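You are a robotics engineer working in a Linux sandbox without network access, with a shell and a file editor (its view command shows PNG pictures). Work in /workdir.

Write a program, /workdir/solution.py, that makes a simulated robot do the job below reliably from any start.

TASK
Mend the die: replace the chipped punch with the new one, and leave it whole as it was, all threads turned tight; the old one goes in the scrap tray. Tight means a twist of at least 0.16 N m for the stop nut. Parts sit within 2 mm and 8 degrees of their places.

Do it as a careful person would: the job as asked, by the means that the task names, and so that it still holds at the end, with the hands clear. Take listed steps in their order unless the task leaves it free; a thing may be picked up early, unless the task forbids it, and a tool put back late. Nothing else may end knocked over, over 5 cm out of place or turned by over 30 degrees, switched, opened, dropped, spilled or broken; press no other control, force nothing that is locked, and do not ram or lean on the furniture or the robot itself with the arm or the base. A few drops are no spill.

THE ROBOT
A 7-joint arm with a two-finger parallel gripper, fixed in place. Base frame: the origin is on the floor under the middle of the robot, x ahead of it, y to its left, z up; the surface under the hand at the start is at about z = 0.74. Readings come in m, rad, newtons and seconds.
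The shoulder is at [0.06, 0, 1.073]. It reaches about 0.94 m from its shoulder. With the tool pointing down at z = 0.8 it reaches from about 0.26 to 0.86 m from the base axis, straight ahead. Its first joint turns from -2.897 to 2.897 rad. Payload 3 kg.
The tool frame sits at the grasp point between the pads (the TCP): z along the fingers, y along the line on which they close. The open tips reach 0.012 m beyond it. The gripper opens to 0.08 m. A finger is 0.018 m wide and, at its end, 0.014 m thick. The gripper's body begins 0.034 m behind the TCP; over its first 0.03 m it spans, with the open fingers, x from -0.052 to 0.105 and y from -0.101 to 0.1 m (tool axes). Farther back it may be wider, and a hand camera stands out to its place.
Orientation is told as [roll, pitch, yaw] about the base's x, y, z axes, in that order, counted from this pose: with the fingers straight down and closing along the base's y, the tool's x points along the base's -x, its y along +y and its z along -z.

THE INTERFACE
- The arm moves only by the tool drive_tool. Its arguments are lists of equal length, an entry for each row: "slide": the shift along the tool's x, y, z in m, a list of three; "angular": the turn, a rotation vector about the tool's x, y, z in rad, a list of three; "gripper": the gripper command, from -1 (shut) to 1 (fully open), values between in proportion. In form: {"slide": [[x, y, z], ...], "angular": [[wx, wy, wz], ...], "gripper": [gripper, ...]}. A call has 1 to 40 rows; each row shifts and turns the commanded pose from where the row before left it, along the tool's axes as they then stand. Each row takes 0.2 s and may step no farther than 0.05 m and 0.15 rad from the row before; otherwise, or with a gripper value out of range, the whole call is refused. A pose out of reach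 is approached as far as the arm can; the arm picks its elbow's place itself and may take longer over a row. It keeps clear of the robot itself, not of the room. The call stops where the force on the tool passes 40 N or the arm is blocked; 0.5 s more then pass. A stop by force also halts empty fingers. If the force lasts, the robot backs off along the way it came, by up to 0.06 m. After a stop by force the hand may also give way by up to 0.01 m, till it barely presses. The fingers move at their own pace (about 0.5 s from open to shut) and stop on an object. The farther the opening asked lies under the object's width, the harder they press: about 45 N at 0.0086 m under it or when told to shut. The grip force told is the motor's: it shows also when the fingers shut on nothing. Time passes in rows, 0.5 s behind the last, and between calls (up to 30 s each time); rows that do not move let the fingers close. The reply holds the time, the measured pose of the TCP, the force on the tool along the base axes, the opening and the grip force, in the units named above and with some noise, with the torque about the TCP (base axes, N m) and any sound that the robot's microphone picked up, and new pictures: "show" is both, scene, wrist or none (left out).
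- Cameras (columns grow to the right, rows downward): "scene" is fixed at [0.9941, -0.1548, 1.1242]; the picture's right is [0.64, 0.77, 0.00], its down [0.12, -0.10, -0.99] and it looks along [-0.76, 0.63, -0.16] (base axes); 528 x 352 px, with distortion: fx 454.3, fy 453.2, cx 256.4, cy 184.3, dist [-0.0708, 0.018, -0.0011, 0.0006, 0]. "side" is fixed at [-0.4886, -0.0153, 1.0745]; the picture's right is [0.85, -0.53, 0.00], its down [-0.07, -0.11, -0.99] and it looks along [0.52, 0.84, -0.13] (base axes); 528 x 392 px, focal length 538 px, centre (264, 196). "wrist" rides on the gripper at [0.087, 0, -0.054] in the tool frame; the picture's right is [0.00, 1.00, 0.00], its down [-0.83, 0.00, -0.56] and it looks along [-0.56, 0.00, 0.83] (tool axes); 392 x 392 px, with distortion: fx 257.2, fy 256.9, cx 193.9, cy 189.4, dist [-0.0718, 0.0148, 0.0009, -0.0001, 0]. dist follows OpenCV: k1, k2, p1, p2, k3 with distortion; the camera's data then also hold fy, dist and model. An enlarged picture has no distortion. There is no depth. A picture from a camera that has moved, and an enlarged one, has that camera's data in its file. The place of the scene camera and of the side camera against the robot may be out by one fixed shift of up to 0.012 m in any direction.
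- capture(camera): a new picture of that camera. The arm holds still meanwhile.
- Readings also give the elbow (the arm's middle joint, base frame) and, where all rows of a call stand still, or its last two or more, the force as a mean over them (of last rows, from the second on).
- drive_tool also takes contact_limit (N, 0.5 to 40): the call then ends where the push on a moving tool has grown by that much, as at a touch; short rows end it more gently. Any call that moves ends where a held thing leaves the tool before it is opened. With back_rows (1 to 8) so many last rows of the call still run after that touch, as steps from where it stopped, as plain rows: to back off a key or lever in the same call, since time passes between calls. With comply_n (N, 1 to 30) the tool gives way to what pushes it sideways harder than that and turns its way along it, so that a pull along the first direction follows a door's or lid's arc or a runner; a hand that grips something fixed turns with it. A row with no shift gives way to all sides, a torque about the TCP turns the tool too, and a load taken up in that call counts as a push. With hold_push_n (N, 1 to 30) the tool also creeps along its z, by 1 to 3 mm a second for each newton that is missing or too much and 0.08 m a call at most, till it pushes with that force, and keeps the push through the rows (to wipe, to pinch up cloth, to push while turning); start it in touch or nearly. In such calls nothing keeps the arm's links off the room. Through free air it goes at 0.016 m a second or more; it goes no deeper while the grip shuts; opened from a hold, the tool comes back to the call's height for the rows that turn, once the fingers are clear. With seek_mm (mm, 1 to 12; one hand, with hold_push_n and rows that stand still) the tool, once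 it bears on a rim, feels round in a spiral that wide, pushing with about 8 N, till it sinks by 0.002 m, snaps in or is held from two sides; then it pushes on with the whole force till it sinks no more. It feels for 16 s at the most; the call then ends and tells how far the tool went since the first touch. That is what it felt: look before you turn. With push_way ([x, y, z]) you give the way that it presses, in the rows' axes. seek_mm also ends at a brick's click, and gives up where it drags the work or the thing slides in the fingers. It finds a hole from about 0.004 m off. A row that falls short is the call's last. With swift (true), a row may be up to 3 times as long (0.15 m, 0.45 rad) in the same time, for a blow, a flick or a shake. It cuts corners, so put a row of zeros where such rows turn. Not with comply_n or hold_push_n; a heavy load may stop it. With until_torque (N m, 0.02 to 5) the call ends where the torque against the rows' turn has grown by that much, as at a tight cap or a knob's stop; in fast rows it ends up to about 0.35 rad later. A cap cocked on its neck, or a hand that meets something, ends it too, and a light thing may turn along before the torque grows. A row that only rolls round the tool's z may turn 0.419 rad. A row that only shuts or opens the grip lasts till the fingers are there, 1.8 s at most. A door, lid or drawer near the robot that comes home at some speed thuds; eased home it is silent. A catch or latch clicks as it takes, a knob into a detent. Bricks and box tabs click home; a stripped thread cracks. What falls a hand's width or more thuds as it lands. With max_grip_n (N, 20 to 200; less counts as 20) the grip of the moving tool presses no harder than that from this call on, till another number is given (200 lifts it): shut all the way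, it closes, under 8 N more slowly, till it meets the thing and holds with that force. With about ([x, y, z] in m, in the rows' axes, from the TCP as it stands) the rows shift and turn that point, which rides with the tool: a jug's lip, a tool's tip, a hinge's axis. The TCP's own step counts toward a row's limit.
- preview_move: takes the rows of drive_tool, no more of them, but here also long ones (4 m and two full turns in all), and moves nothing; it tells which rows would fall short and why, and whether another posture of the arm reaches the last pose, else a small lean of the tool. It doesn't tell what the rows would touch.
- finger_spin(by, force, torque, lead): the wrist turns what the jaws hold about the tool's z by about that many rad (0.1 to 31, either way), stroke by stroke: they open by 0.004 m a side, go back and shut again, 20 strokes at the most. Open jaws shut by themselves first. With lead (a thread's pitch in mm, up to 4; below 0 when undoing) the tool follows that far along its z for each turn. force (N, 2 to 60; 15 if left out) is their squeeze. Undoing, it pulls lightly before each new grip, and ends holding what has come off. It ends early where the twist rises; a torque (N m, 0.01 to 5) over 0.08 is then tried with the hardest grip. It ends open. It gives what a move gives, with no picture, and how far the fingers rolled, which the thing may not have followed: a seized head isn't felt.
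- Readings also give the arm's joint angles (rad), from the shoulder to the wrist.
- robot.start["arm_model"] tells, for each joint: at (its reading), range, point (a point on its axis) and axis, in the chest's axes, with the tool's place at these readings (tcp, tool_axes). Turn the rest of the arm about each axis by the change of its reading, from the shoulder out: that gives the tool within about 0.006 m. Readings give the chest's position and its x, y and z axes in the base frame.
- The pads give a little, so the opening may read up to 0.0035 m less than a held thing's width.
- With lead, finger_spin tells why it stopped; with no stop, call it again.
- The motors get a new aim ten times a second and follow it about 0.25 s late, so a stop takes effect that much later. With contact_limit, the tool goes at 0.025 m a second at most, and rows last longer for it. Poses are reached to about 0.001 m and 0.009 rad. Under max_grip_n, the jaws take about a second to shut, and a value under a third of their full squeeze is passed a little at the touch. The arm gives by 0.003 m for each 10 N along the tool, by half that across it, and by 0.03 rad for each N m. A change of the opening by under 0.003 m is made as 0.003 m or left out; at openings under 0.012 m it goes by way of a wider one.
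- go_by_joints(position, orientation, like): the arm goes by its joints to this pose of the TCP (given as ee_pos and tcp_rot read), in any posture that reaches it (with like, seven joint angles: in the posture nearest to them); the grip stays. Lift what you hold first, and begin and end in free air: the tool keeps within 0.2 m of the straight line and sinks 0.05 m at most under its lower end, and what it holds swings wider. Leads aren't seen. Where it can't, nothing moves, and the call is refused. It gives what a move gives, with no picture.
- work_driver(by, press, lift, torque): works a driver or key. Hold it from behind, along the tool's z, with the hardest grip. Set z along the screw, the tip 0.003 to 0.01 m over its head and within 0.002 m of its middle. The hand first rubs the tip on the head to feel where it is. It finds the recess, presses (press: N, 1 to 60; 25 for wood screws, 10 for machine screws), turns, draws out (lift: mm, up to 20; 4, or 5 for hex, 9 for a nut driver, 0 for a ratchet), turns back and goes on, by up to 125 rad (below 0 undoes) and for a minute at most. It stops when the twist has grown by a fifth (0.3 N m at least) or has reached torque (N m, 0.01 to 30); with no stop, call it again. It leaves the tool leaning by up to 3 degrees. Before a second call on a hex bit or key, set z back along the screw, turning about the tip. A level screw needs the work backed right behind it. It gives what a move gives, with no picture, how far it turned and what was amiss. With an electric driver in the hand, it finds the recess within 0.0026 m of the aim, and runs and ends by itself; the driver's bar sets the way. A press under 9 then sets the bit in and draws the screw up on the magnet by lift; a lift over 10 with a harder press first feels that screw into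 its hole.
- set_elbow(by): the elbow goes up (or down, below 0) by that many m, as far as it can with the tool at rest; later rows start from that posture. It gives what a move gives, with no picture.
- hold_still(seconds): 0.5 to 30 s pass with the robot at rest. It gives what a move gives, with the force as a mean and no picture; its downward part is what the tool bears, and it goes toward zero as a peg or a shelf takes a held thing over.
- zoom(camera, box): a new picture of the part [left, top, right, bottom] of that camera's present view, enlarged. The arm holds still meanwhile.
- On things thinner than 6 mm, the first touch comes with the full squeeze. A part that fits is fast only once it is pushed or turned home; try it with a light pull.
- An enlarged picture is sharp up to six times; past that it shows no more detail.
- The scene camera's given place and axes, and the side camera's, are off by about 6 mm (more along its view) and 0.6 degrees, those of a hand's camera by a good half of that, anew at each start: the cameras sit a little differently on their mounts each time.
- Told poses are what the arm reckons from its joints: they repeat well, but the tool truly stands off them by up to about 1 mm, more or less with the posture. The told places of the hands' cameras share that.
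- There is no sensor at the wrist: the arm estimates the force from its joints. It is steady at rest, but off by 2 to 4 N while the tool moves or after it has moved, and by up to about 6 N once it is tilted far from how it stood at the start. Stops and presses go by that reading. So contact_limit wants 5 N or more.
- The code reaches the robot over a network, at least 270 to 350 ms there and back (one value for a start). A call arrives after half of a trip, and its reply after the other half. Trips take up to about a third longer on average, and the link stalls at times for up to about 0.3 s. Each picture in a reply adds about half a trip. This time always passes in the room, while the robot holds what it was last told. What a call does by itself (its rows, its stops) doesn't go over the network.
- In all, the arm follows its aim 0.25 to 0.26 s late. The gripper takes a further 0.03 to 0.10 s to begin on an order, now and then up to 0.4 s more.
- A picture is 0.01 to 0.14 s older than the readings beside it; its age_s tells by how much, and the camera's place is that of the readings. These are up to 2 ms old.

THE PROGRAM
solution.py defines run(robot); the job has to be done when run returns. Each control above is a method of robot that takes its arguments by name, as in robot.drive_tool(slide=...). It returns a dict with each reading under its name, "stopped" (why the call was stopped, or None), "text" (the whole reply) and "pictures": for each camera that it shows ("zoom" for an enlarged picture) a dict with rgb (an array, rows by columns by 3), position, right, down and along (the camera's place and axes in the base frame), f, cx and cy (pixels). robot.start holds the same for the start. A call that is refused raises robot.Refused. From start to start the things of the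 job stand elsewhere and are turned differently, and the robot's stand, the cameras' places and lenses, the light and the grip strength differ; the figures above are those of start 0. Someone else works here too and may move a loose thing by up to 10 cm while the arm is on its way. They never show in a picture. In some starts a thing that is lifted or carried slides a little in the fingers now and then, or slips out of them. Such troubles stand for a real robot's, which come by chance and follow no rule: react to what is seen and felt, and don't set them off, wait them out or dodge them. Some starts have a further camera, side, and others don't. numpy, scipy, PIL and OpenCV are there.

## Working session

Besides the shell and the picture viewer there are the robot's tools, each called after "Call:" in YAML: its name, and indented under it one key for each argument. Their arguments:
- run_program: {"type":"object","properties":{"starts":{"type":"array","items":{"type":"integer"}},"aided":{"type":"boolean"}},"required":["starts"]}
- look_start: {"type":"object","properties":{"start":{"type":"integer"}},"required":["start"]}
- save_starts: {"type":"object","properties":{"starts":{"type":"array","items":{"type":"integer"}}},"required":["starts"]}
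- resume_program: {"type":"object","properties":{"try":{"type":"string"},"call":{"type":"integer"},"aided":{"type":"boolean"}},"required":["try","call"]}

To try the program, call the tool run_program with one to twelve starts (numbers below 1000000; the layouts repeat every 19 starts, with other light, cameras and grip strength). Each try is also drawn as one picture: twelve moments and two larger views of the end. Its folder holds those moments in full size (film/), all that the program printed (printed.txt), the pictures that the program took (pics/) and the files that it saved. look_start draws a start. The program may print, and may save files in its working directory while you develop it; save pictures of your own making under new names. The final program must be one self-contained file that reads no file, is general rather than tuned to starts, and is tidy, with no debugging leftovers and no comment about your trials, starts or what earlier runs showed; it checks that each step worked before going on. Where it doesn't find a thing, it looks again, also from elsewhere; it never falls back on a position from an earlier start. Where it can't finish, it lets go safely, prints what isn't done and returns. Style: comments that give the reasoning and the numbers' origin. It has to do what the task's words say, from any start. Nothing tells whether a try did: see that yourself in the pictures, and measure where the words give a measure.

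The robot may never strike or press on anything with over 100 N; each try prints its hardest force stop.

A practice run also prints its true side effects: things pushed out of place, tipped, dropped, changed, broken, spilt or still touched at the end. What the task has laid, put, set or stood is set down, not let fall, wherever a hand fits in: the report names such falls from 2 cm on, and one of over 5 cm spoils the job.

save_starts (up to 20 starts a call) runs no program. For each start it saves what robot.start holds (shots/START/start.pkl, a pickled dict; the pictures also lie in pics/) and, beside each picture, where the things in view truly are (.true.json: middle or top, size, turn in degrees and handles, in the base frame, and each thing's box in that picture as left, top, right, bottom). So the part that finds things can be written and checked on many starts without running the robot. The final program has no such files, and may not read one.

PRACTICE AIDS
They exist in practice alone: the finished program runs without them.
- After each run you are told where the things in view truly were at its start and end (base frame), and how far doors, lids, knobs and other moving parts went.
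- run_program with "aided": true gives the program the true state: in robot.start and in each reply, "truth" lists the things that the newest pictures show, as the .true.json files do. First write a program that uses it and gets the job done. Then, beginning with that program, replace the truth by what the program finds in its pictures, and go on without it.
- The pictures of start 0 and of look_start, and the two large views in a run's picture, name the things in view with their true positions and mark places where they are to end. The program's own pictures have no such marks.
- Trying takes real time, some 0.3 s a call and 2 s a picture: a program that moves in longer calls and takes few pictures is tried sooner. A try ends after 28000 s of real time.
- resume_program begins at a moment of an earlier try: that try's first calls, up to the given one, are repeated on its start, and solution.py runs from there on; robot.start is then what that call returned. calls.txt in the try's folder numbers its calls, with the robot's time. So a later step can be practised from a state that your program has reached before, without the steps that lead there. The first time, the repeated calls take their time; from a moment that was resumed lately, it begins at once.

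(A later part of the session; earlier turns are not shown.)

```bash
cd /workdir && diff -ru dev/src_026 src | head -300; cat mk.sh; wc -l src/*.py
```

```text
diff -ru dev/src_026/b_parts.py src/b_parts.py
--- dev/src_026/b_parts.py	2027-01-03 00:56:28.026464602 +0000
+++ src/b_parts.py	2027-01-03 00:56:28.079624540 +0000
@@ -5,6 +5,7 @@
 # its underside. The die's x runs from post to post and its y away from the robot.
 
 POST = 52  # from the die's middle to each guide post
+HOLE = 30  # from the stand's middle to each of its holes
 
 NUT = Shape().rod(13.95, 3, 13, bevels=(0, 0.5)).rod(8, 0, 3, bevels=(0, None)).ring(4.25, 13).ring(4.25, 0)
 PAD = Shape().rod(17, 0, 12, bevels=(0, 0.6)).ring(13.5, 0)  # the ring is its recess for the punch's head
diff -ru dev/src_026/f_bench.py src/f_bench.py
--- dev/src_026/f_bench.py	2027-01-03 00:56:28.029342334 +0000
+++ src/f_bench.py	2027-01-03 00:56:28.078711130 +0000
@@ -3,6 +3,7 @@
 # ---------------------------------------------------------------- the bench: what is where
 
 HOVER = 0.045 * UP  # from here the camera sees a part whole, just ahead of the fingertips
+PLAY = 12 * MM  # the fingers open this much wider than a part: clear of it, and of the posts
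 LANDED = 12 * MM  # the parts' middles are 6 to 18 mm above what they rest on
 DIE_FOUND = 0.65  # agreement for the whole die: a wrong heading still matches many of its edges
 
@@ -20,7 +21,6 @@
         self.name, self.shape, self.colour = name, shape, colour
         self.home = Pose([home[0] * MM, 0, home[1] * MM])
         self.width, self.grip, self.depth = width * MM, grip * MM, depth * MM
-        self.opening = self.width + 12 * MM  # 6 mm a side is clear of the part and of the posts
         self.round, self.disc = shape is not PLATE, shape in (NUT, PAD)
         self.turns = [Pose(R=turn_z(a)) for a in circle(24 if self.round else 1)]  # that leave it alike
         # On its side a punch rests on its head and its tip: 5 mm of difference over 22 mm.
@@ -29,10 +29,28 @@
         self.radius = float(np.linalg.norm(shape.points - self.middle, axis=1).max())
         self.pose = None  # None while it is held or lost
 
-    def hold(self, lean, depth, spin, aside):
+    def hold(self, lean, deeper=0.0, spin=0.0, aside=0.0):
         """The part's pose in the tool frame, for a hand that leans so far from its axis."""
         R = pointing_down(spin, lean).T
-        return Pose([aside, 0, depth] - R @ [0, 0, self.grip], R)
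+        return Pose([aside, 0, self.depth + deeper] - R @ [0, 0, self.grip], R)
+
+    def holds(self, upright):
+        """The ways to hold it, with their costs. A hand that leans far reaches a flat part only
+        with a corner of its pads, 5 mm aside of their middle. A punch that lies with no room at
+        its sides may still be taken by its two ends."""
+        leans = [0] if upright else sorted(wrap(circle(90)), key=abs)
+        spins = [0] if self.round else circle(4)
+        for aside, lean, spin, deeper in product((0, 5 * MM, -5 * MM), leans, spins, (0, 3 * MM, 6 * MM)):
+            cost = abs(lean) + 0.3 * bool(lean) + (deeper / (5 * MM)) ** 2 + 2 * bool(aside)
+            yield cost, self.hold(lean, deeper, spin, aside)
+        if self.shape is PUNCH and not upright:
+            for way, depth in product((1, -1), (10 * MM, 12 * MM)):
+                R = turn([way * np.pi / 2, 0, 0])
+                yield depth / (3 * MM), Pose([0, 0, depth] - R @ self.middle, R)
+
+    def span(self, hold):
+        """Its size between the pads in that hold: its length, if its axis runs from pad to pad."""
+        return 2 * self.middle[2] if abs(hold.R[1, 2]) > 0.7 else self.width
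 
     def apart(self, a, b):
         """Distance and angle between two poses of the part."""
@@ -210,9 +228,12 @@
         part.pose = None
         if below and self.examine(part, self.landing(centre, at_height(centre, self.die.t[2]))):
             return
+        holes = [(x * MM, 0, LANDED + 3 * MM) for x in (-HOLE, HOLE)] if part is self.new else []
         for view, hidden in self.surveys(centre):
-            points = self.sightings(view, hidden, part.colour, part.radius)
-            if any(self.examine(part, point) for point in points[:4]):
+            points = self.sightings(view, hidden, part.colour, part.radius)[:4]
+            if self.stand and holes:  # a punch in the stand does not show against it
+                points, holes = points + list(self.stand(holes)), []
+            if any(self.examine(part, point) for point in points):
                 return
         # The tray's colour masks what lies in it, so it is gone over piece by piece.
         pieces = product((0, -0.03, 0.03), (-0.018, 0.018), (0.016,)) if self.tray else ()
diff -ru dev/src_026/g_plan.py src/g_plan.py
--- dev/src_026/g_plan.py	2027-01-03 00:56:28.029327104 +0000
+++ src/g_plan.py	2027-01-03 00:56:28.084146974 +0000
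@@ -16,7 +16,7 @@
         poses, which come with their own costs. None if there is none under the limit."""
         bench, options, best = self.bench, [], None
         usual = bench.die.heading + np.pi / 2  # closing along the die, the camera toward the robot
-        shape = hand(round(part.opening / MM))
+        shape = hand(round((part.span(hold) + PLAY) / MM))
         for (cost, pose), turned in product(poses, part.turns):
             tool = pose * turned * hold.inverse()
             # Leaning by 66 degrees at most, with the two fingers about level.
@@ -44,14 +44,9 @@
 
     def grasp(self, part, goals, upright):
         """The tool pose for a grip that also serves to put the part at a goal, or None. Seats in
-        the die want an upright hand; elsewhere it may lean. A hand that leans far reaches a flat
-        part only with a corner of its pads, 5 mm aside of their middle."""
-        leans = [0] if upright else sorted(wrap(circle(90)), key=abs)
-        spins = [0] if part.round else circle(4)
+        the die want an upright hand; elsewhere it may lean."""
         best, limit = None, np.inf
-        for aside, lean, spin, deeper in product((0, 5 * MM, -5 * MM), leans, spins, (0, 3 * MM, 6 * MM)):
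-            cost = abs(lean) + 0.3 * bool(lean) + (deeper / (5 * MM)) ** 2 + 2 * bool(aside)
-            hold = part.hold(lean, part.depth + deeper, spin, aside)
+        for cost, hold in part.holds(upright):
             start = cost < limit and self.stance(part, [(cost, part.pose)], hold, limit)
             end = start and self.stance(part, goals, hold, limit - start[0])
             if end:
@@ -80,16 +75,23 @@
         return [(cost + abs(tilt - tilts[0]), resting(part.shape, middle, middle[2], tilt, bench.die.heading + a))
                 for cost, middle in spots[:3] for tilt in tilts for a in (circle(8) if tilt else [0])]
 
+    def side_spots(self, part):
+        """Free spots to lay the part on its side, where a hand that leans by 45 degrees has room
+        to take it again and stand it up. A disc stays on its rim if within 19 degrees."""
+        hold = part.hold(part.lying - np.pi / 4, 3 * MM)
+        poses = self.free_spots(part, (part.lying, part.lying + 0.12, part.lying + 0.24))
+        return [(cost, pose) for cost, pose in poses if self.stance(part, [(0, pose)], hold)]
+
     def stopovers(self, part):
         """Ways to set the part down for a new grip, the most helpful first. The hand can tip a
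-        part by 80 degrees at most. So a disc that is upside down is first stood on its rim, where
-        it stays if within 19 degrees, and then tipped till it settles on its underside."""
-        tilts = [(0,)]
+        part by 80 degrees at most. So a disc that is upside down is first stood on its rim, and
+        then tipped till it settles on its underside."""
+        ways = [partial(self.free_spots, part)]
         if part.disc:
-            tilts.append((0.4, 0.7))
+            ways.append(partial(self.free_spots, part, (0.4, 0.7)))
         if part.round:
-            tilts.append((part.lying, part.lying + 0.12, part.lying + 0.24))
-        return [partial(self.free_spots, part, group) for group in tilts]
+            ways.append(partial(self.side_spots, part))
+        return ways
 
     def in_tray(self, part):
         """Poses on the tray's floor. At the end of its reach the arm has to lean, and then the
diff -ru dev/src_026/h_job.py src/h_job.py
--- dev/src_026/h_job.py	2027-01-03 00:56:28.029359404 +0000
+++ src/h_job.py	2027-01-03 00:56:28.089392477 +0000
@@ -83,7 +83,7 @@
             part.pose = None  # a new look may show that it lies otherwise
             raise Trouble("there is no room to grip it")
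         arm.rise(TRAVEL)
-        arm.opening = part.opening
+        arm.opening = part.span(tool.inverse() * expected) + PLAY
         arm.travel(tool.shifted(HOVER))
         bench.see(part, 0.015)
         if not part.near(expected, 4 * MM, 0.15):
@@ -101,7 +101,8 @@
 
     def holding(self):
         """The pads give by up to 3.5 mm; any other opening means that the grip is not on the part."""
-        return self.arm.held and -4.5 * MM < self.arm.width - self.arm.held.width < 2.5 * MM
+        arm = self.arm
+        return arm.held and -4.5 * MM < arm.width - arm.held.span(arm.hold) < 2.5 * MM
 
     def see_hold(self):
         """Measure how the part sits in the fingers, as it may have slid."""
@@ -171,14 +172,14 @@
     def release(self):
         arm, part = self.arm, self.arm.held
         part.pose, arm.held = arm.pose * arm.hold, None
-        arm.grip(part.opening)
+        arm.grip(part.span(arm.hold) + PLAY)
 
     def withdraw(self):
         """Back straight up from whatever went wrong."""
         arm = self.arm
         if arm.held and not self.holding():
             part, arm.held = arm.held, None
-            arm.grip(part.opening)
+            arm.grip(part.span(arm.hold) + PLAY)
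         arm.rise(min(arm.aim.t[2] + 0.03, TRAVEL), 5 * MM)
         arm.rise(TRAVEL)
 
@@ -199,7 +200,7 @@
         grip lets the nut find its own way on the thread. Returns why it stopped."""
         arm = self.arm
         arm.read(self.robot.finger_spin(by=31 * way, force=15, torque=torque, lead=PITCH * way))
-        arm.opening = nut.opening
+        arm.opening = nut.width + PLAY
         return arm.reply["stopped"]
 
     def twist(self, angle, rate=0.04):
@@ -230,7 +231,7 @@
             except Trouble as trouble:
                 print(f"{nut.name}: {trouble}")
             finally:
-                self.arm.grip(nut.opening)
+                self.arm.grip(nut.width + PLAY)
                 self.withdraw()
         raise Unfinished(f"the {nut.name} is not tight")
 
@@ -270,7 +271,7 @@
         arm.grip(0)
         self.twist(1.5)
         loaded = torque()
-        arm.grip(nut.opening)
+        arm.grip(nut.width + PLAY)
         return loaded - free
 
     # ---- the end
#!/bin/sh
# ./mk.sh dev -> solution.py with the logging wrapper; ./mk.sh -> plain
cd /workdir; cat src/*.py > solution.py
[ "$1" = dev ] && cat dev/wrap.py $2 >> solution.py
python -c "import solution" && wc -l solution.py
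  221 src/a_geom.py
   55 src/b_parts.py
  200 src/c_vision.py
  156 src/d_find.py
  162 src/e_arm.py
  312 src/f_bench.py
  105 src/g_plan.py
  335 src/h_job.py
 1546 total
```

```bash
cd /workdir && cat dev/src_026/g_plan.py; cat dev/t29.py
```

```text
# ---------------------------------------------------------------- choosing grips

class Planner:
    """Chooses how the hand stands to a part, so that it is in reach and clear of all else. Costs
    rank the choices, with a radian of lean as their unit."""

    def __init__(self, bench):
        self.bench = bench
        self.shunned = []  # spots on the table that turned out not to be bare
        self.bumps = []  # tool poses at which a move met something unforeseen

    def stance(self, part, poses, hold, limit=np.inf):
        """(cost, tool pose, part pose): the best way to have the part, held so, at one of the
        poses, which come with their own costs. None if there is none under the limit."""
        bench, options, best = self.bench, [], None
        usual = bench.die.heading + np.pi / 2  # closing along the die, the camera toward the robot
        shape = hand(round(part.opening / MM))
        for (cost, pose), turned in product(poses, part.turns):
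            tool = pose * turned * hold.inverse()
            # Leaning by 66 degrees at most, with the two fingers about level.
            if (tool.R[2, 2] < -0.4 and abs(tool.R[2, 1]) < 0.3
                    and in_reach(tool) and in_reach(Pose(at_height(tool.t, TRAVEL), tool.R))):
                cost += 0.3 * abs(wrap(tool.heading - usual)) + 5 * abs(tool.R[2, 1])
                cost += sum(max(0, 1 - norm(turn_vector(tool.R @ bump.R.T)))
                            for bump in self.bumps if norm((tool.t - bump.t)[:2]) < 0.05)
                options.append((cost, tool, pose * turned))
        for cost, tool, pose in sorted(options, key=lambda option: option[0]):
            if cost >= limit:
                break
            # The arm truly stands up to 1 mm off its told pose, so it needs 1.2 mm of room.
            gap = min(tool(shape.points)[:, 2].min() - bench.die.t[2],
                      shape.distance((tool.inverse() * pose)(part.shape.points)).min())
            cost += max(0, 1 - gap / (2 * MM))
            for height in (0, 0.015, 0.03, 0.05, 0.08):  # the hand comes and goes straight up
                if gap > 1.2 * MM:
                    around = bench.gap(shape, tool.shifted(height * UP), but=part)
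                    gap = min(gap, around)
                    cost += 0.4 * max(0, 1 - around / (6 * MM))
            if gap > 1.2 * MM and cost < limit:
                best, limit = (cost, tool, pose), cost
        return best

    def grasp(self, part, goals, upright):
        """The tool pose for a grip that also serves to put the part at a goal, or None. Seats in
        the die want an upright hand; elsewhere it may lean. A hand that leans far reaches a flat
        part only with a corner of its pads, 5 mm aside of their middle."""
        leans = [0] if upright else sorted(wrap(circle(90)), key=abs)
        spins = [0] if part.round else circle(4)
        best, limit = None, np.inf
        for aside, lean, spin, deeper in product((0, 5 * MM, -5 * MM), leans, spins, (0, 3 * MM, 6 * MM)):
            cost = abs(lean) + 0.3 * bool(lean) + (deeper / (5 * MM)) ** 2 + 2 * bool(aside)
            hold = part.hold(lean, part.depth + deeper, spin, aside)
            start = cost < limit and self.stance(part, [(cost, part.pose)], hold, limit)
            end = start and self.stance(part, goals, hold, limit - start[0])
            if end:
                best, limit = start[1], start[0] + end[0]
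        return best

    def place(self, part, goals, hold):
        """(tool pose, part pose) at a goal, or None. A part that sits high in the fingers is let
        go a little above it."""
        for lift in np.array([0, 1.5, 3, 5]) * MM:
            best = self.stance(part, [(cost, pose.shifted(lift * UP)) for cost, pose in goals], hold)
            if best:
                return best[1].shifted(-lift * UP), best[2].shifted(-lift * UP)
        return None

    def free_spots(self, part, tilts=(0,)):
        """Poses on the table in front of the die, with room around them for an open finger
        (6 mm of play and 26 mm of finger)."""
        bench, spots = self.bench, []
        for x, y in sorted(product(np.arange(-3, 4) * 0.07, (-0.11, -0.17, -0.23)), key=norm):
            middle = bench.die([x, y, 0])
            standing = resting(part.shape, middle, middle[2], 0, bench.die.heading)
            if (bench.gap(part.shape, standing, but=part) > 0.032
                    and all(norm((middle - place)[:2]) > part.radius + 0.03 for place in self.shunned)):
                spots.append((norm([x, y]), middle))
        return [(cost + abs(tilt - tilts[0]), resting(part.shape, middle, middle[2], tilt, bench.die.heading + a))
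                for cost, middle in spots[:3] for tilt in tilts for a in (circle(8) if tilt else [0])]

    def stopovers(self, part):
        """Ways to set the part down for a new grip, the most helpful first. The hand can tip a
        part by 80 degrees at most. So a disc that is upside down is first stood on its rim, where
        it stays if within 19 degrees, and then tipped till it settles on its underside."""
        tilts = [(0,)]
        if part.disc:
            tilts.append((0.4, 0.7))
        if part.round:
            tilts.append((part.lying, part.lying + 0.12, part.lying + 0.24))
        return [partial(self.free_spots, part, group) for group in tilts]

    def in_tray(self, part):
        """Poses on the tray's floor. At the end of its reach the arm has to lean, and then the
        part tips a little as it is let go, or is laid down."""
        tray, poses = self.bench.tray, []
        for x, y, tilt in product((0, -0.02, 0.02), (0, -0.012, 0.012), (0, 0.15, part.lying)):
            middle = tray([x, y, 4 * MM])
            for heading in circle(4) if tilt > 1 else [azimuth(middle) + np.pi]:
                cost = 10 * norm([x, y]) + 4 * min(tilt, 0.3)
                poses.append((cost, resting(part.shape, middle, middle[2], tilt, heading)))
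        return poses
exec(open('dev/ov.py').read())
L=pickle.load(open('dev/layouts.pkl','rb'))
def chain(b,pl,part,goal,exact):
    ways=[goal,*pl.stopovers(part)]; out=[]
    for n in range(6):
        seated=part.near(b.seat(part),12*MM,0.1)
        for i,w in enumerate(ways):
            g=pl.grasp(part,w(),seated or exact and i==0)
            if g: break
        else: return False,out+['NOGRIP']
        hold=g.inverse()*part.pose; p0=part.pose; part.pose=None
        askew=exact and (Pose(R=FINGERS_DOWN)*hold).tilt>0.12
        for k,w2 in list(enumerate(ways))[int(askew):]:
            p=pl.place(part,w2(),hold)
            if p: break
        else: return False,out+['NOPLACE']
        out.append(f'{i}/{k} lean {np.degrees(np.pi-g.tilt):.0f}>{np.degrees(np.pi-p[0].tilt):.0f} tilt {np.degrees(p0.tilt):.0f}>{np.degrees(p[1].tilt):.0f}')
        part.pose=p[1]
        if k and 0<part.pose.tilt<0.8: part.pose=resting(part.shape,part.pose(part.middle),b.die.t[2])
        elif k and 1.2<part.pose.tilt<1.9: 
            ax=part.pose.R[:,2]; part.pose=resting(part.shape,part.pose(part.middle),b.die.t[2],part.lying,np.arctan2(ax[1],ax[0]))
        if k==0: return True,out
    return False,out+['LOOP']
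def scene(seed):
    rng=np.random.default_rng(seed); k=int(rng.integers(19)); b=bench_of(L[k]); lying=seed%3==0
    while True:
        xy=[rng.uniform(-0.16,0.25),rng.uniform(-0.12,0.135)]; hd=rng.uniform(-np.pi,np.pi)
        b.new.pose=resting(PUNCH,b.die([*xy,0]),b.die.t[2],b.new.lying*lying,hd)
        if b.gap(PUNCH,b.new.pose,but=b.new)>1*MM and norm((b.new.pose.t-SHOULDER)[:2])<0.845 and not b.scrapped(b.new): break
    return b,f'{seed} L{k} {"lying" if lying else "stand"} {np.round(np.array(xy)/MM)} hd {np.degrees(wrap(hd-b.die.heading)):.0f} r {norm((b.new.pose.t-SHOULDER)[:2]):.3f} gap {b.gap(PUNCH,b.new.pose,but=b.new)/MM:.0f}'
def one(seed):
    b,s=scene(seed); pl=Planner(b); t=time.time(); keep=''
    todo=[(p,partial(pl.free_spots,p),False) for p in (*b.nuts,b.plate,b.pad)]+[(b.old,partial(pl.in_tray,b.old),False)]
    todo+=[(p,partial(lambda p:[(0,b.seat(p))],p),True) for p in (b.new,b.pad,b.plate,*b.nuts)]
    for p,g,ex in todo:
        ok,out=chain(b,pl,p,g,ex)
        if p is b.new: keep=out
        if not ok: return f'FAIL {s} {p.name} {out} {time.time()-t:.0f}s'
    return f'ok {s} {keep} {time.time()-t:.0f}s'
if __name__=='__main__':
    from multiprocessing import Pool
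    seeds=eval(sys.argv[1])
    with Pool(2) as p:
        for l in p.imap(one,seeds): print(l,flush=True)
```

```bash
cd /workdir && rm -rf dev/src_exp && cp -r src dev/src_exp && rm -rf src && cp -r dev/src_026 src && ./mk.sh && cmp solution.py dev/solution_026.py && echo same; cat src/a_geom.py src/b_parts.py
```

```text
1521 solution.py
same
"""Mend the die: take off its two stop nuts, the shank plate and the backing pad, put the chipped
punch in the scrap tray and the new one in its place, build the die up again and tighten the nuts.

The die and its parts are described as simple solids. Fitting their edges to enlarged pictures of
the hand camera gives their poses to a few tenths of a millimetre, and the same solids, with one
of the hand, tell which grips are clear. Each part is looked at before it is gripped, in the
fingers, and after it is set down; one that has been moved or has slipped is sought and taken anew.

Lengths are in metres and angles in radians, unless said otherwise.
"""

from contextlib import suppress
from functools import lru_cache, partial
from itertools import islice, product

import cv2
import numpy as np
from scipy.optimize import least_squares
from scipy.spatial.transform import Rotation

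MM = 0.001
UP = np.array([0.0, 0.0, 1.0])
TABLE = 0.74  # as told, and only a first guess: the die's foot gives the true level
SHOULDER = np.array([0.06, 0.0, 1.073])  # as told


# ---------------------------------------------------------------- geometry

def turn(vector):
    """The matrix of a rotation vector."""
    return cv2.Rodrigues(np.asarray(vector, float))[0]


def turn_z(angle):
    return turn([0.0, 0.0, angle])


def turn_vector(R):
    return Rotation.from_matrix(R).as_rotvec()


def wrap(angle, period=2 * np.pi):
    return (angle + period / 2) % period - period / 2


def norm(v):
    return float(np.linalg.norm(v))


def circle(steps):
    return np.arange(steps) * 2 * np.pi / steps


def azimuth(p):
    """The point's bearing from the shoulder."""
    return float(np.arctan2(p[1] - SHOULDER[1], p[0] - SHOULDER[0]))


def at_height(p, z):
    return np.array([p[0], p[1], z])


class Pose:
    """A rigid placement: local points x lie at R x + t."""

    def __init__(self, t=(0, 0, 0), R=None):
        self.t = np.array(t, float)
        self.R = np.eye(3) if R is None else np.array(R, float)

    def __call__(self, x):
        return np.asarray(x, float) @ self.R.T + self.t

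    def __mul__(self, other):
        return Pose(self(other.t), self.R @ other.R)

    def inverse(self):
        return Pose(-self.R.T @ self.t, self.R.T)

    def shifted(self, by):
        return Pose(self.t + by, self.R)

    def nudged(self, x):
        """Shifted by x[:3] and turned by x[3:] about its own origin, in outer axes."""
        return Pose(self.t + x[:3], turn(x[3:]) @ self.R)

    @property
    def heading(self):
        """Direction of the local y axis, as a turn about the vertical."""
        return float(np.arctan2(-self.R[0, 1], self.R[1, 1]))

    @property
    def tilt(self):
        """Angle of the local z axis from the vertical."""
        return float(np.arccos(np.clip(self.R[2, 2], -1, 1)))


class Shape:
    """Cylinders and slabs: the edges they show and the space they fill. Built in mm, used in m."""

    def __init__(self):
        self.points, self.tangents = np.zeros((0, 3)), np.zeros((0, 3))
        self.walls, self.cylinders, self.boxes = [], [], []

    def _add(self, points, tangents):
        self.points = np.vstack([self.points, points * MM])
        self.tangents = np.vstack([self.tangents, tangents])
        return self

    def ring(self, r, z, x=0, y=0, start=0, span=2 * np.pi):
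        """A level circle or arc of edge points."""
        n = max(3, int(r * span / 1.2))
        a = start + (np.arange(n) + 0.5) * span / n
        return self._add(np.c_[x + r * np.cos(a), y + r * np.sin(a), np.full(n, z)],
                         np.c_[-np.sin(a), np.cos(a), np.zeros(n)])

    def line(self, a, b):
        a, b = np.array(a, float), np.array(b, float)
        n = max(2, int(norm(b - a) / 2.5))
        return self._add(a + np.outer((np.arange(n) + 0.5) / n, b - a),
                         np.tile((b - a) / norm(b - a), (n, 1)))

    def outline(self, hx, hy, z, corner):
        """A level rectangle of these half sizes, with rounded corners."""
        for s in (-1, 1):
            self.line((corner - hx, s * hy, z), (hx - corner, s * hy, z))
            self.line((s * hx, corner - hy, z), (s * hx, hy - corner, z))
        for i, (sx, sy) in enumerate(((1, 1), (-1, 1), (-1, -1), (1, -1))):
            self.ring(corner, z, sx * (hx - corner), sy * (hy - corner), i * np.pi / 2, np.pi / 2)
        return self

    def block(self, low, high):
        """A solid between two corners that shows no edges."""
        self.boxes.append((np.array(low) * MM, np.array(high) * MM))
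        return self

    def box(self, xs, ys, zs):
        """A block between these limits, with its twelve edges."""
        for i in (0, 1):
            for k in (0, 1):
                self.line((xs[0], ys[i], zs[k]), (xs[1], ys[i], zs[k]))
                self.line((xs[i], ys[0], zs[k]), (xs[i], ys[1], zs[k]))
                self.line((xs[i], ys[k], zs[0]), (xs[i], ys[k], zs[1]))
        return self.block(*np.sort([xs, ys, zs]).T)

    def slab(self, hx, hy, z0, z1, corner):
        self.outline(hx, hy, z0, corner).outline(hx, hy, z1, corner)
        self.block((-hx, corner - hy, z0), (hx, hy - corner, z1))
        return self.block((corner - hx, -hy, z0), (hx - corner, hy, z1))

    def rod(self, r, z0, z1, x=0, y=0, bevels=(0, 0)):
        """A cylinder with its two rims; a bevelled rim shows two edges, and None none."""
        self.walls.append(np.array([x, y, z0, z1, r]) * MM)
        inset = [b or 0 for b in bevels]
        self.cylinders.append(np.array([x, y, z0 + inset[0], z1 - inset[1], r]) * MM)
        for z, inward, bevel in ((z0, 1, bevels[0]), (z1, -1, bevels[1])):
            if bevel is not None:
                self.ring(r - bevel, z, x, y)
            if bevel:
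                self.ring(r, z + inward * bevel, x, y)
        return self

    def join(self, other, x=0, y=0, z=0):
        d = np.array([x, y, z]) * MM
        self._add((other.points + d) / MM, other.tangents)
        for mine, theirs in ((self.walls, other.walls), (self.cylinders, other.cylinders)):
            mine += [c + [d[0], d[1], d[2], d[2], 0] for c in theirs]
        self.boxes += [(low + d, high + d) for low, high in other.boxes]
        return self

    def corners(self):
        """For each solid, points whose convex hull it is."""
        for low, high in self.boxes:
            yield np.array(list(product(*zip(low, high))))
        for x, y, z0, z1, r in self.cylinders:
            yield np.array([(x + r * np.cos(a), y + r * np.sin(a), z) for a in circle(16) for z in (z0, z1)])

    def hides(self, points, eye, skin=0.3 * MM):
        """Which points are out of sight from the eye (both in this shape's frame). The solids
        shrink by the skin, so that they don't hide their own edges."""
        d = eye - points
        d[np.abs(d) < 1e-9] = 1e-9
        hidden = np.zeros(len(points), bool)
        for low, high in self.boxes:
            a, b = (low + skin - points) / d, (high - skin - points) / d
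            hidden |= np.minimum(a, b).max(1).clip(0) < np.maximum(a, b).min(1).clip(None, 1)
        flat = (d[:, :2] ** 2).sum(1)
        for x, y, z0, z1, r in self.cylinders:
            o = points[:, :2] - [x, y]
            middle = -(o * d[:, :2]).sum(1) / flat
            half = np.sqrt((middle ** 2 - ((o ** 2).sum(1) - (r - skin) ** 2) / flat).clip(0))
            a, b = (z0 + skin - points[:, 2]) / d[:, 2], (z1 - skin - points[:, 2]) / d[:, 2]
            hidden |= (np.maximum(middle - half, np.minimum(a, b)).clip(0)
                       < np.minimum(middle + half, np.maximum(a, b)).clip(None, 1))
        return hidden

    def edges(self, eye):
        """Points and tangents of the rims and outlines that are in sight from the eye."""
        points, tangents = [self.points], [self.tangents]
        for x, y, z0, z1, r in self.walls:
            d = eye[:2] - [x, y]
            if norm(d) > r:
                z = np.arange(z0 + MM, z1 - 0.7 * MM, MM)
                for side in (-1, 1):
                    a = np.arctan2(d[1], d[0]) + side * np.arccos(r / norm(d))
                    points.append(np.c_[np.tile([x + r * np.cos(a), y + r * np.sin(a)], (len(z), 1)), z])
                    tangents.append(np.tile(UP, (len(z), 1)))
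        points, tangents = np.vstack(points), np.vstack(tangents)
        seen = ~self.hides(points, eye)
        return points[seen], tangents[seen]

    def distance(self, points):
        """How far each point is from the solid (0 inside)."""
        gap = np.full(len(points), np.inf)
        for low, high in self.boxes:
            out = np.maximum(low - points, points - high).clip(0)
            gap = np.minimum(gap, np.linalg.norm(out, axis=1))
        for x, y, z0, z1, r in self.cylinders:
            radial = (np.hypot(points[:, 0] - x, points[:, 1] - y) - r).clip(0)
            axial = np.maximum(z0 - points[:, 2], points[:, 2] - z1).clip(0)
            gap = np.minimum(gap, np.hypot(radial, axial))
        return gap


# ---------------------------------------------------------------- the parts
# Sizes in mm, measured in enlarged hand-camera pictures. Each part's origin is the middle of
# its underside. The die's x runs from post to post and its y away from the robot.

POST = 52  # from the die's middle to each guide post

NUT = Shape().rod(13.95, 3, 13, bevels=(0, 0.5)).rod(8, 0, 3, bevels=(0, None)).ring(4.25, 13).ring(4.25, 0)
PAD = Shape().rod(17, 0, 12, bevels=(0, 0.6)).ring(13.5, 0)  # the ring is its recess for the punch's head
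PUNCH = Shape().rod(13, 22, 36, bevels=(0, 1)).rod(8, 0, 22, bevels=(1, None))
PLATE = (Shape().slab(67.8, 19.8, 0, 10, 6).rod(9.9, 10, 33.6, bevels=(0, 1))
         .ring(7.1, 10, POST).ring(7.1, 10, -POST))

# What stays in place: the base, the punch plate on its springs, and the posts with their studs.
FRAME = Shape().slab(91.7, 39.7, 0, 16.7, 3).slab(68, 20, 58, 67.9, 6)
for _s in (-1, 1):
    FRAME.rod(7, 68, 100.5, _s * POST, bevels=(None, 0)).rod(3.9, 100.5, 114, _s * POST, bevels=(None, 0.9))
    FRAME.cylinders.append(np.array([_s * POST, 0, 17, 58, 12.5]) * MM)  # spring
    FRAME.ring(5.5, 21.8, _s * 80, 27).ring(5.5, 21.8, _s * 80, -27)  # bolt heads
FRAME.cylinders.append(np.array([0, 0, 17, 40, 18]) * MM)  # die ring
WHOLE = Shape().join(FRAME).join(PAD, z=78).join(PLATE, z=90).join(NUT, POST, z=101).join(NUT, -POST, z=101)

STAND = Shape().slab(58, 25, 0, 22, 2)  # the wooden block for spare punches
TRAY = Shape().outline(55, 45, 30, 7).outline(52, 42, 30, 4).outline(55, 45, 0, 7)
TRAY.block((-53, -43, 0), (53, 43, 4))
for _s in (-1, 1):
    TRAY.block((_s * 53.5 - 1.5, -42, 0), (_s * 53.5 + 1.5, 42, 30))
    TRAY.block((-52, _s * 43.5 - 1.5, 0), (52, _s * 43.5 + 1.5, 30))


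@lru_cache
def jaws(opening):
    """The fingers at this opening (mm) and the face of the gripper's body, in the tool frame."""
    shape, h = Shape().box((-19, 19), (-100, 100), (-45, -34)), opening / 2
    for s in (-1, 1):
        shape.box((-9, 9), (s * h, s * (h + 14.5)), (-6, 12))
        shape.box((-10, 10), (s * (h + 7), s * (h + 20)), (-15, -6))
        shape.box((-10.5, 10.5), (s * (h + 7), s * (h + 26)), (-34, -15))
    return shape


@lru_cache
def hand(opening):
    """The jaws with the rest of the gripper, its camera and the wrist: the told sizes, with the
    finer ones taken from pictures of the fixed cameras."""
    shape = Shape().join(jaws(opening))
    for half, zs in ((23, (-62, -45)), (26, (-85, -62)), (33, (-105, -85))):
        shape.box((-half, half), (-101, 101), zs)
    shape.box((-54, -26), (-22, 22), (-85, -45))  # plug
    shape.box((26, 50), (-8, 8), (-100, -80)).box((50, 77), (-8, 8), (-92, -68))  # stalk
    shape.box((76, 113), (-14, 14), (-83, -46))  # camera
    shape.box((-28, 28), (-92, -40), (-137, -105))  # the knob on the last link
    return shape.rod(46, -160, -105).rod(53, -280, -160)  # the arm's last two links
```

```bash
cd /workdir && cat dev/src_026/c_vision.py dev/src_026/d_find.py
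```

```text
# ---------------------------------------------------------------- fitting shapes to pictures

class View:
    """A picture without distortion, its camera's pose, and the things known to block its sight."""

    def __init__(self, picture, mount=None, blockers=(), grey=None):
        rgb = np.ascontiguousarray(picture["rgb"], np.uint8)
        self.f, self.centre = picture["f"], np.array([picture["cx"], picture["cy"]])
        if picture.get("dist") is not None:
            K = np.array([[self.f, 0, self.centre[0]], [0, self.f, self.centre[1]], [0, 0, 1]])
            lens = K.copy()
            lens[1, 1] = picture.get("fy", self.f)
            rgb = cv2.undistort(rgb, lens, np.array(picture["dist"], float), None, K)
        axes = np.column_stack([picture["right"], picture["down"], picture["along"]])
        self.told = Pose(picture["position"], Rotation.from_matrix(axes).as_matrix())
        self.camera = self.told * mount if mount else self.told
        self.blockers = list(blockers)
        self.rgb = rgb
        self.size = np.array(rgb.shape[1::-1])
        # On a log scale an edge is as strong in shade as in light; the offset keeps grain in
        # the blacks from counting as edges.
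        self.log = np.log(rgb.astype(np.float32) + 25)
        self._slopes = {}
        # The table fills most of a whole picture, so its median takes out the colour cast.
        self.grey = np.median(rgb.reshape(-1, 3), axis=0) if grey is None else grey
        self.hsv = cv2.cvtColor(np.float32(cv2.GaussianBlur(rgb, (0, 0), 0.7) / self.grey), cv2.COLOR_RGB2HSV)

    def project(self, points):
        q = self.camera.inverse()(points)
        return self.centre + self.f * q[..., :2] / np.maximum(q[..., 2:], 1e-3)

    def inside(self, pixels, margin=3):
        return ((pixels >= margin) & (pixels <= self.size - 1 - margin)).all(-1)

    def on_plane(self, pixels, z):
        """Where the rays through these pixels meet the level z."""
        pixels = np.atleast_2d(pixels)
        rays = np.c_[(pixels - self.centre) / self.f, np.ones(len(pixels))] @ self.camera.R.T
        return self.camera.t + rays * ((z - self.camera.t[2]) / np.minimum(rays[:, 2], -1e-3))[:, None]

    def scale(self, point):
        """Pixels per metre at that point."""
        return self.f / max(self.camera.inverse()(point)[2], 0.02)

    def blocked(self, points):
        """Which points lie behind a known thing, taken a little larger for its pose's error."""
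        hidden = np.zeros(len(points), bool)
        for shape, pose in self.blockers:
            back = pose.inverse()
            hidden |= shape.hides(back(points), back(self.camera.t), skin=-0.7 * MM)
        return hidden

    def coloured(self, colour):
        return cv2.inRange(self.hsv, *np.array(colour, np.float32).T.copy()) > 0

    def at(self, image, points):
        """The image's values where these points appear; 0 outside the picture."""
        pixels = self.project(points)
        u, v = np.moveaxis(pixels.round().clip(0, self.size - 1).astype(int), -1, 0)
        return image[v, u] * self.inside(pixels, 0)

    def covered(self, things, margin=0):
        """The pixels that these (shape, pose) pairs fill, and so many more around them."""
        mask = np.zeros(self.rgb.shape[:2], np.uint8)
        for shape, pose in things:
            for corners in shape.corners():
                pixels = self.project(pose(corners)).clip(-2e4, 2e4)
                cv2.fillConvexPoly(mask, cv2.convexHull(pixels.round().astype(np.int32)), 1)
        return cv2.dilate(mask, np.ones((2 * margin + 1,) * 2, np.uint8)) > 0

    def slopes(self, blur):
        """The x and y gradients of the three colours, scaled so that a step reads as its height."""
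        if blur not in self._slopes:
            soft = cv2.GaussianBlur(self.log, (0, 0), blur)
            gain = np.sqrt(2 * np.pi * (blur ** 2 + 1)) / 8
            self._slopes[blur] = [cv2.Sobel(soft, -1, *d, scale=gain) for d in ((1, 0), (0, 1))]
        return self._slopes[blur]

    def contrast(self, pixels, normals, blur):
        """Edge strength across and along the given normals, at rows of pixels."""
        where = pixels.astype(np.float32)
        gx, gy = (np.concatenate([cv2.remap(g, where[i:i + 30000], None, cv2.INTER_LINEAR)
                                  for i in range(0, len(where), 30000)]) for g in self.slopes(blur))
        nx, ny = normals[..., :1].astype(np.float32), normals[..., 1:].astype(np.float32)
        return (np.sqrt(((gx * nx + gy * ny) ** 2).mean(-1)),
                np.sqrt(((gy * nx - gx * ny) ** 2).mean(-1)))

    def outline(self, shape, pose, clip=True):
        """The shape's edge points in sight: local points, pixels and normals in the picture."""
        points, tangents = shape.edges(pose.inverse()(self.camera.t))
        pixels = self.project(pose(points))
        along = self.project(pose(points + 1e-4 * tangents)) - pixels
        normals = along[:, ::-1] * [1, -1] / (np.linalg.norm(along, axis=1, keepdims=True) + 1e-12)
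        keep = self.inside(pixels) & ~self.blocked(pose(points)) if clip else slice(None)
        return points[keep], pixels[keep], normals[keep]


FAINT = 0.035  # an edge of this log contrast stands clear of the grain and the table's smudges
# A shape's edges agree with a picture by 0.7 to 0.9 where it is, and mostly under 0.45 elsewhere.
# Bare steel mirrors the table, so a third of its outline may not show.
SURE, FOUND, LIKELY = 0.72, 0.6, 0.48


def edge_worth(across, along):
    """0 to 1: is there an edge that runs the expected way? Strong clutter gains nothing."""
    return across ** 2 / (across ** 2 + 6 * along ** 2 + FAINT ** 2)


def agreement(views, shape, pose):
    """Mean worth of the picture's edges where the shape should show some, to within a pixel."""
    worth = []
    for view in views:
        _, pixels, normals = view.outline(shape, pose)
        if len(pixels):
            spots = pixels[:, None] + np.array([-1, 0, 1])[None, :, None] * normals[:, None]
            worth.append(edge_worth(*view.contrast(spots, normals[:, None], 1.0)).max(1))
    worth = np.concatenate(worth) if worth else np.zeros(0)
    return float(worth.sum() / max(len(worth), 40))


def sweep(views, shape, pose, shifts, blur=1.5, most=80):
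    """Edge agreement of the shape at each of many small shifts."""
    total, count = np.zeros(len(shifts)), np.zeros(len(shifts))
    for view in views:
        points, _, normals = view.outline(shape, pose, clip=False)
        pick = np.linspace(0, len(points) - 1, min(most, len(points))).astype(int)
        world = pose(points[pick])[None] + shifts[:, None]
        pixels = view.project(world)
        seen = view.inside(pixels)
        if view.blockers:
            seen &= ~view.blocked(world.reshape(-1, 3)).reshape(seen.shape)
        total += (edge_worth(*view.contrast(pixels, normals[pick][None], blur)) * seen).sum(1)
        count += seen.sum(1)
    return total / np.maximum(count, most / 2)


def grid(*reaches, step):
    """Shifts on a lattice out to the given reach along x, y and z."""
    axes = [np.arange(-round(r / step), round(r / step) + 1) * step for r in reaches]
    return np.stack(np.meshgrid(*axes, indexing="ij"), -1).reshape(-1, 3)


def refine(views, shape, pose, slack, reach=2 * MM):
    """Pull the shape's edges onto the picture's. slack: how far (m, rad) each of the six
    freedoms may be expected to be off, 0 for one that is known."""
    slack = np.array(slack, float)
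    free = np.flatnonzero(slack)
    x = np.zeros(6)
    # Each edge point looks along its normal for the best edge, ever closer by, and a weighted
    # least-squares step moves the shape there. Far-off and weak edges count for little.
    for shrink in (1, 1, 0.6, 0.6, 0.35, 0.35, 0.2, 0.2):
        now = pose.nudged(x)
        rows, wants, weights = [], [], []
        for view in views:
            points, pixels, normals = view.outline(shape, now)
            if len(points) < 8:
                continue
            span = max(2.0, reach * shrink * view.scale(now.t))
            offsets = np.arange(-np.ceil(span) - 1, np.ceil(span) + 1.1, 0.5)
            across, along = view.contrast(pixels[:, None] + offsets[None, :, None] * normals[:, None],
                                          normals[:, None], 1.0)
            a, b, c = across[:, :-2], across[:, 1:-1], across[:, 2:]
            worth = edge_worth(across, along)[:, 1:-1] * ((b >= a) & (b > c))
            best = (worth * b ** 0.3 * np.exp(-(offsets[1:-1] / span) ** 2)).argmax(1)
            i = np.arange(len(points))
            a, b, c = a[i, best], b[i, best], c[i, best]
            # A parabola through the peak and its neighbours places it between the samples.
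            want = offsets[1:-1][best] + (0.25 * (a - c) / np.minimum(a - 2 * b + c, -1e-9)).clip(-0.5, 0.5)
            rows.append(np.column_stack([
                ((view.project(pose.nudged(x + 1e-5 * np.eye(6)[k])(points)) - pixels) * normals).sum(1) / 1e-5
                for k in free]))
            wants.append(want)
            weights.append(worth[i, best] ** 2 / (1 + (want / (0.4 * span)) ** 2) ** 2)
        if not rows:
            break
        J, want, w = np.vstack(rows), np.concatenate(wants), np.concatenate(weights)
        # Neighbouring points err alike, so each counts as if it were 2 px uncertain.
        prior = (2 / slack[free]) ** 2
        x[free] += np.linalg.solve(J.T @ (w[:, None] * J) + np.diag(prior), J.T @ (w * want) - prior * x[free])
    return pose.nudged(x)


def fit(views, shape, guesses, reach, slack):
    """The best pose near any of the guesses, and its agreement with the pictures.
    reach: how far to search along x, y and z."""
    scale = views[0].scale(guesses[0].t)
    # Steps of an edge's width, or coarser ones that keep the lattice to a few thousand shifts.
    step = max(1.5 / scale, max(reach) / (8 if min(reach) else 14))
    shifts = grid(*reach, step=step)
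    starts = []
    for guess in guesses:
        scores = sweep(views, shape, guess, shifts, max(1.0, round(0.5 * step * scale)))
        starts.append((scores.max(), guess.shifted(shifts[scores.argmax()])))
    results = []
    for _, pose in sorted(starts, key=lambda start: -start[0])[:6]:
        pose = refine(views, shape, refine(views, shape, pose, slack, 1.5 * step + MM), slack, MM)
        results.append((pose, agreement(views, shape, pose)))
    return max(results, key=lambda result: result[1])


# ---------------------------------------------------------------- finding things
# Ranges of hue (degrees), saturation and brightness, with the table's grey as white of 1.

BRASS = ((28, 55), (0.33, 1), (0.6, 9))
GREEN = ((115, 205), (0.1, 1), (0, 1.05))
BLUE = ((200, 250), (0.3, 1), (0, 1.3))
ORANGE = ((5, 28), (0.58, 1), (0.6, 9))
WOOD = ((24, 42), (0.28, 0.62), (0.7, 9))
RUST = ((5, 33), (0.35, 1), (0, 9))
WHITE = ((0, 360), (0, 0.22), (1.28, 9))
BLACK = ((0, 360), (0, 1), (0, 0.5))
VIVID = ((0, 360), (0.33, 1), (0.3, 9))


def blobs(mask, least=1):
    """The pixels of each connected patch, the largest first."""
    count, labels, stats, _ = cv2.connectedComponentsWithStats(mask.astype(np.uint8))
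    order = sorted(range(1, count), key=lambda i: -stats[i, cv2.CC_STAT_AREA])
    return [np.argwhere(labels == i)[:, ::-1] for i in order if stats[i, cv2.CC_STAT_AREA] >= least]


def facing_robot(pose):
    """The die is the same from both sides: take the pose whose y points away from the robot."""
    away = pose.R[:2, 1] @ (pose.t - SHOULDER)[:2] > 0
    return pose if away else pose * Pose(R=turn_z(np.pi))


def spot_die(view):
    """Rough poses of the die with their scores: two brass nuts, a post's span apart, over blue
    springs and a green base. The card's drawings of it are too small and have white round them."""
    brass, green, blue, white = (cv2.dilate(view.coloured(c).astype(np.uint8), np.ones((3, 3), np.uint8))
                                 for c in (BRASS, GREEN, BLUE, WHITE))
    # Probes, in the die's frame.
    nuts = np.array([(x, 0, 109) for x in (-POST, POST)]) * MM
    between = np.array([(x, 0, 104) for x in (-24, 24)]) * MM
    base = np.array(list(product((-84, -64, -32, 0, 32, 64, 84), (-33, 33), (14,)))) * MM
    springs = np.array(list(product((-POST, POST), (-9, 9), (28, 40)))) * MM
    around = np.array(list(product((-115, 0, 115), (-60, 60), (0,)))) * MM
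    found = []
    for patch in blobs(view.coloured(BRASS), 4)[:60]:
        nut = view.on_plane(patch.mean(0), TABLE + nuts[0, 2])[0]
        if 0.3 < norm((nut - SHOULDER)[:2]) < 1.0:  # about within the arm's reach
            poses = [Pose(at_height(nut, TABLE), turn_z(a)) * Pose([POST * MM, 0, 0]) for a in circle(60)]

            def share(mask, probes):
                return view.at(mask, np.array([pose(probes) for pose in poses])).mean(1)

            score = (share(brass, nuts) ** 2 * (share(green, base) + 0.5 * share(blue, springs))
                     * (1 - share(brass, between)) * (1 - share(white, around)))
            # Neighbouring headings score alike; smoothing finds the middle of the run.
            best = (score + np.roll(score, 1) + np.roll(score, -1)).argmax()
            found.append((score[best], facing_robot(poses[best])))
    return sorted((guess for guess in found if guess[0] > 0.1), key=lambda guess: -guess[0])


def calibrate(cameras, seen):
    """The hand camera's error on its mount and the die's true pose, from the camera's told poses
    and where the die seemed to be from each. Only one mount makes all the sightings agree."""
    start = Pose(at_height(seen[0].t, TABLE), turn_z(seen[0].heading))
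    top = [0, 0, 0.1]  # the fit is surest where the edges crowd, at the top plate

    def unpack(x):
        return Pose().nudged(x[:6]), start.nudged(np.r_[x[6:9], 0, 0, x[9]])

    def misfit(x):
        mount, die = unpack(x)
        # Each term is divided by its usual size: the mount's as told, a sighting's as measured.
        terms = [x[:3] / (4 * MM), x[3:6] / 0.007, [x[8] / (2 * MM)]]
        for camera, pose in zip(cameras, seen):
            pose = camera * mount * camera.inverse() * pose
            terms += [(pose(top) - die(top)) / (0.4 * MM), turn_vector(pose.R @ die.R.T) / 0.004]
        return np.concatenate(terms)

    return unpack(least_squares(misfit, np.zeros(10), x_scale=MM, loss="soft_l1", f_scale=2).x)


def spot_card(view, die, hidden):
    """Shape and pose of the instruction card, an obstacle behind the die. Its foot is the nearest
    long, straight step from grey to white; its drawings show shorter ones farther back."""
    xs, ys = np.arange(-0.45, 0.45, 0.004), np.arange(0.05, 0.35, 0.002)
    lattice = np.stack(np.meshgrid(xs, ys, [0], indexing="ij"), -1)[:, :, 0]
    lines = []
    for angle in np.arange(-0.5, 0.51, 0.01):
        frame = die * Pose(R=turn_z(angle))
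        light, seen = view.at(view.log.min(-1), frame(lattice)), view.at(~hidden, frame(lattice))
        step = (light[:, 2:] - light[:, :-2] > 0.12) & seen[:, 2:] & seen[:, :-2]
        lines += [(step[:, i].sum(), ys[i], frame, np.flatnonzero(step[:, i]), seen[:, i])
                  for i in range(len(ys) - 2)]
    longest = max(line[0] for line in lines)
    if longest < 25:  # 0.1 m
        return None
    nearest = min(line[1] for line in lines if line[0] > 0.7 * longest)
    _, y, frame, hits, seen = max((line for line in lines if line[1] < nearest + 0.015), key=lambda line: line[0])
    # It may go on wherever the table is not seen to be bare. It is about 0.3 m high and leans
    # back by 30 degrees; the block is a little taller and steeper, to be safe.
    bare = np.flatnonzero(np.convolve(seen & ~np.isin(np.arange(len(xs)), hits), np.ones(5), "same") == 5)
    middle = np.median(hits)
    left, right = xs[max(bare[bare < middle], default=0)], xs[min(bare[bare > middle], default=-1)]
    card = Shape().block((left / MM, 0, 0), (right / MM, 200, 330))
    return card, frame * Pose([0, y, 0], turn([-0.47, 0, 0]))


def spot_block(view, shape, colour, level, hidden):
    """A tray or block of this colour that stands on the table, or None."""
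    size = np.ptp(shape.points, axis=0)
    area = size[0] * size[1] * view.scale(view.on_plane(view.size / 2, level)[0]) ** 2
    for patch in blobs(view.coloured(colour) & ~hidden, 0.35 * area)[:4]:
        if len(patch) < 2.5 * area:
            middle = at_height(view.on_plane(patch, level + 0.7 * size[2]).mean(0), level)
            guesses = [Pose(middle, turn_z(a / 2)) for a in circle(30)]
            pose, score = fit([view], shape, guesses, (0.025, 0.025, 0), (0.01, 0.01, 0, 0, 0, 0.1))
            if score > FOUND and view.at(~hidden, pose(shape.points)).mean() > 0.8:
                return pose
    return None


def blurred(image, size):
    return cv2.GaussianBlur(np.float32(image), (0, 0), size)


def peaks(density, size, floor):
    """The pixels of its highest points, well apart for things of that size; the best first."""
    found = []
    _, peak, _, pixel = cv2.minMaxLoc(density)
    while peak > floor:
        found.append(pixel)
        cv2.circle(density, pixel, int(3 * size), 0, -1)
        _, peak, _, pixel = cv2.minMaxLoc(density)
    return found


def outlined(view, hidden, size):
    """For each pixel, the share of its surroundings that is the outline of a small thing.
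    Smudges and shadows are soft: they show more on a coarse scale than on a fine one. The
    table's edge is crisp, but it runs all one way, and what runs one way is taken off."""
    gx, gy = view.slopes(1.2)
    fine, coarse = (np.sqrt((x ** 2 + y ** 2).mean(-1)) for x, y in ((gx, gy), view.slopes(3.5)))
    crisp = (fine - 0.4 * coarse - np.median(fine)).clip(0)
    worth = crisp ** 2 / (crisp ** 2 + FAINT ** 2) * ~hidden
    way = worth * ((gx + 1j * gy) ** 2).mean(-1) / (fine ** 2 + 1e-9)  # the angle, doubled
    return blurred(worth, size) - np.hypot(blurred(way.real, size), blurred(way.imag, size))


def resting(shape, middle, level, tilt=0.0, heading=0.0):
    """The shape's pose when it rests on that level, tipped so far about its y, around that point."""
    R = turn_z(heading) @ turn([0, tilt, 0])
    points = shape.points @ R.T
    low, high = points.min(0), points.max(0)
    return Pose(at_height(middle - (low + high) / 2, level - low[2]), R)


def levelled(pose, scatter):
    """A tilt within the fit's scatter means that the thing stands flat."""
    return Pose(pose.t, turn_z(pose.heading)) if pose.tilt < scatter else pose
```

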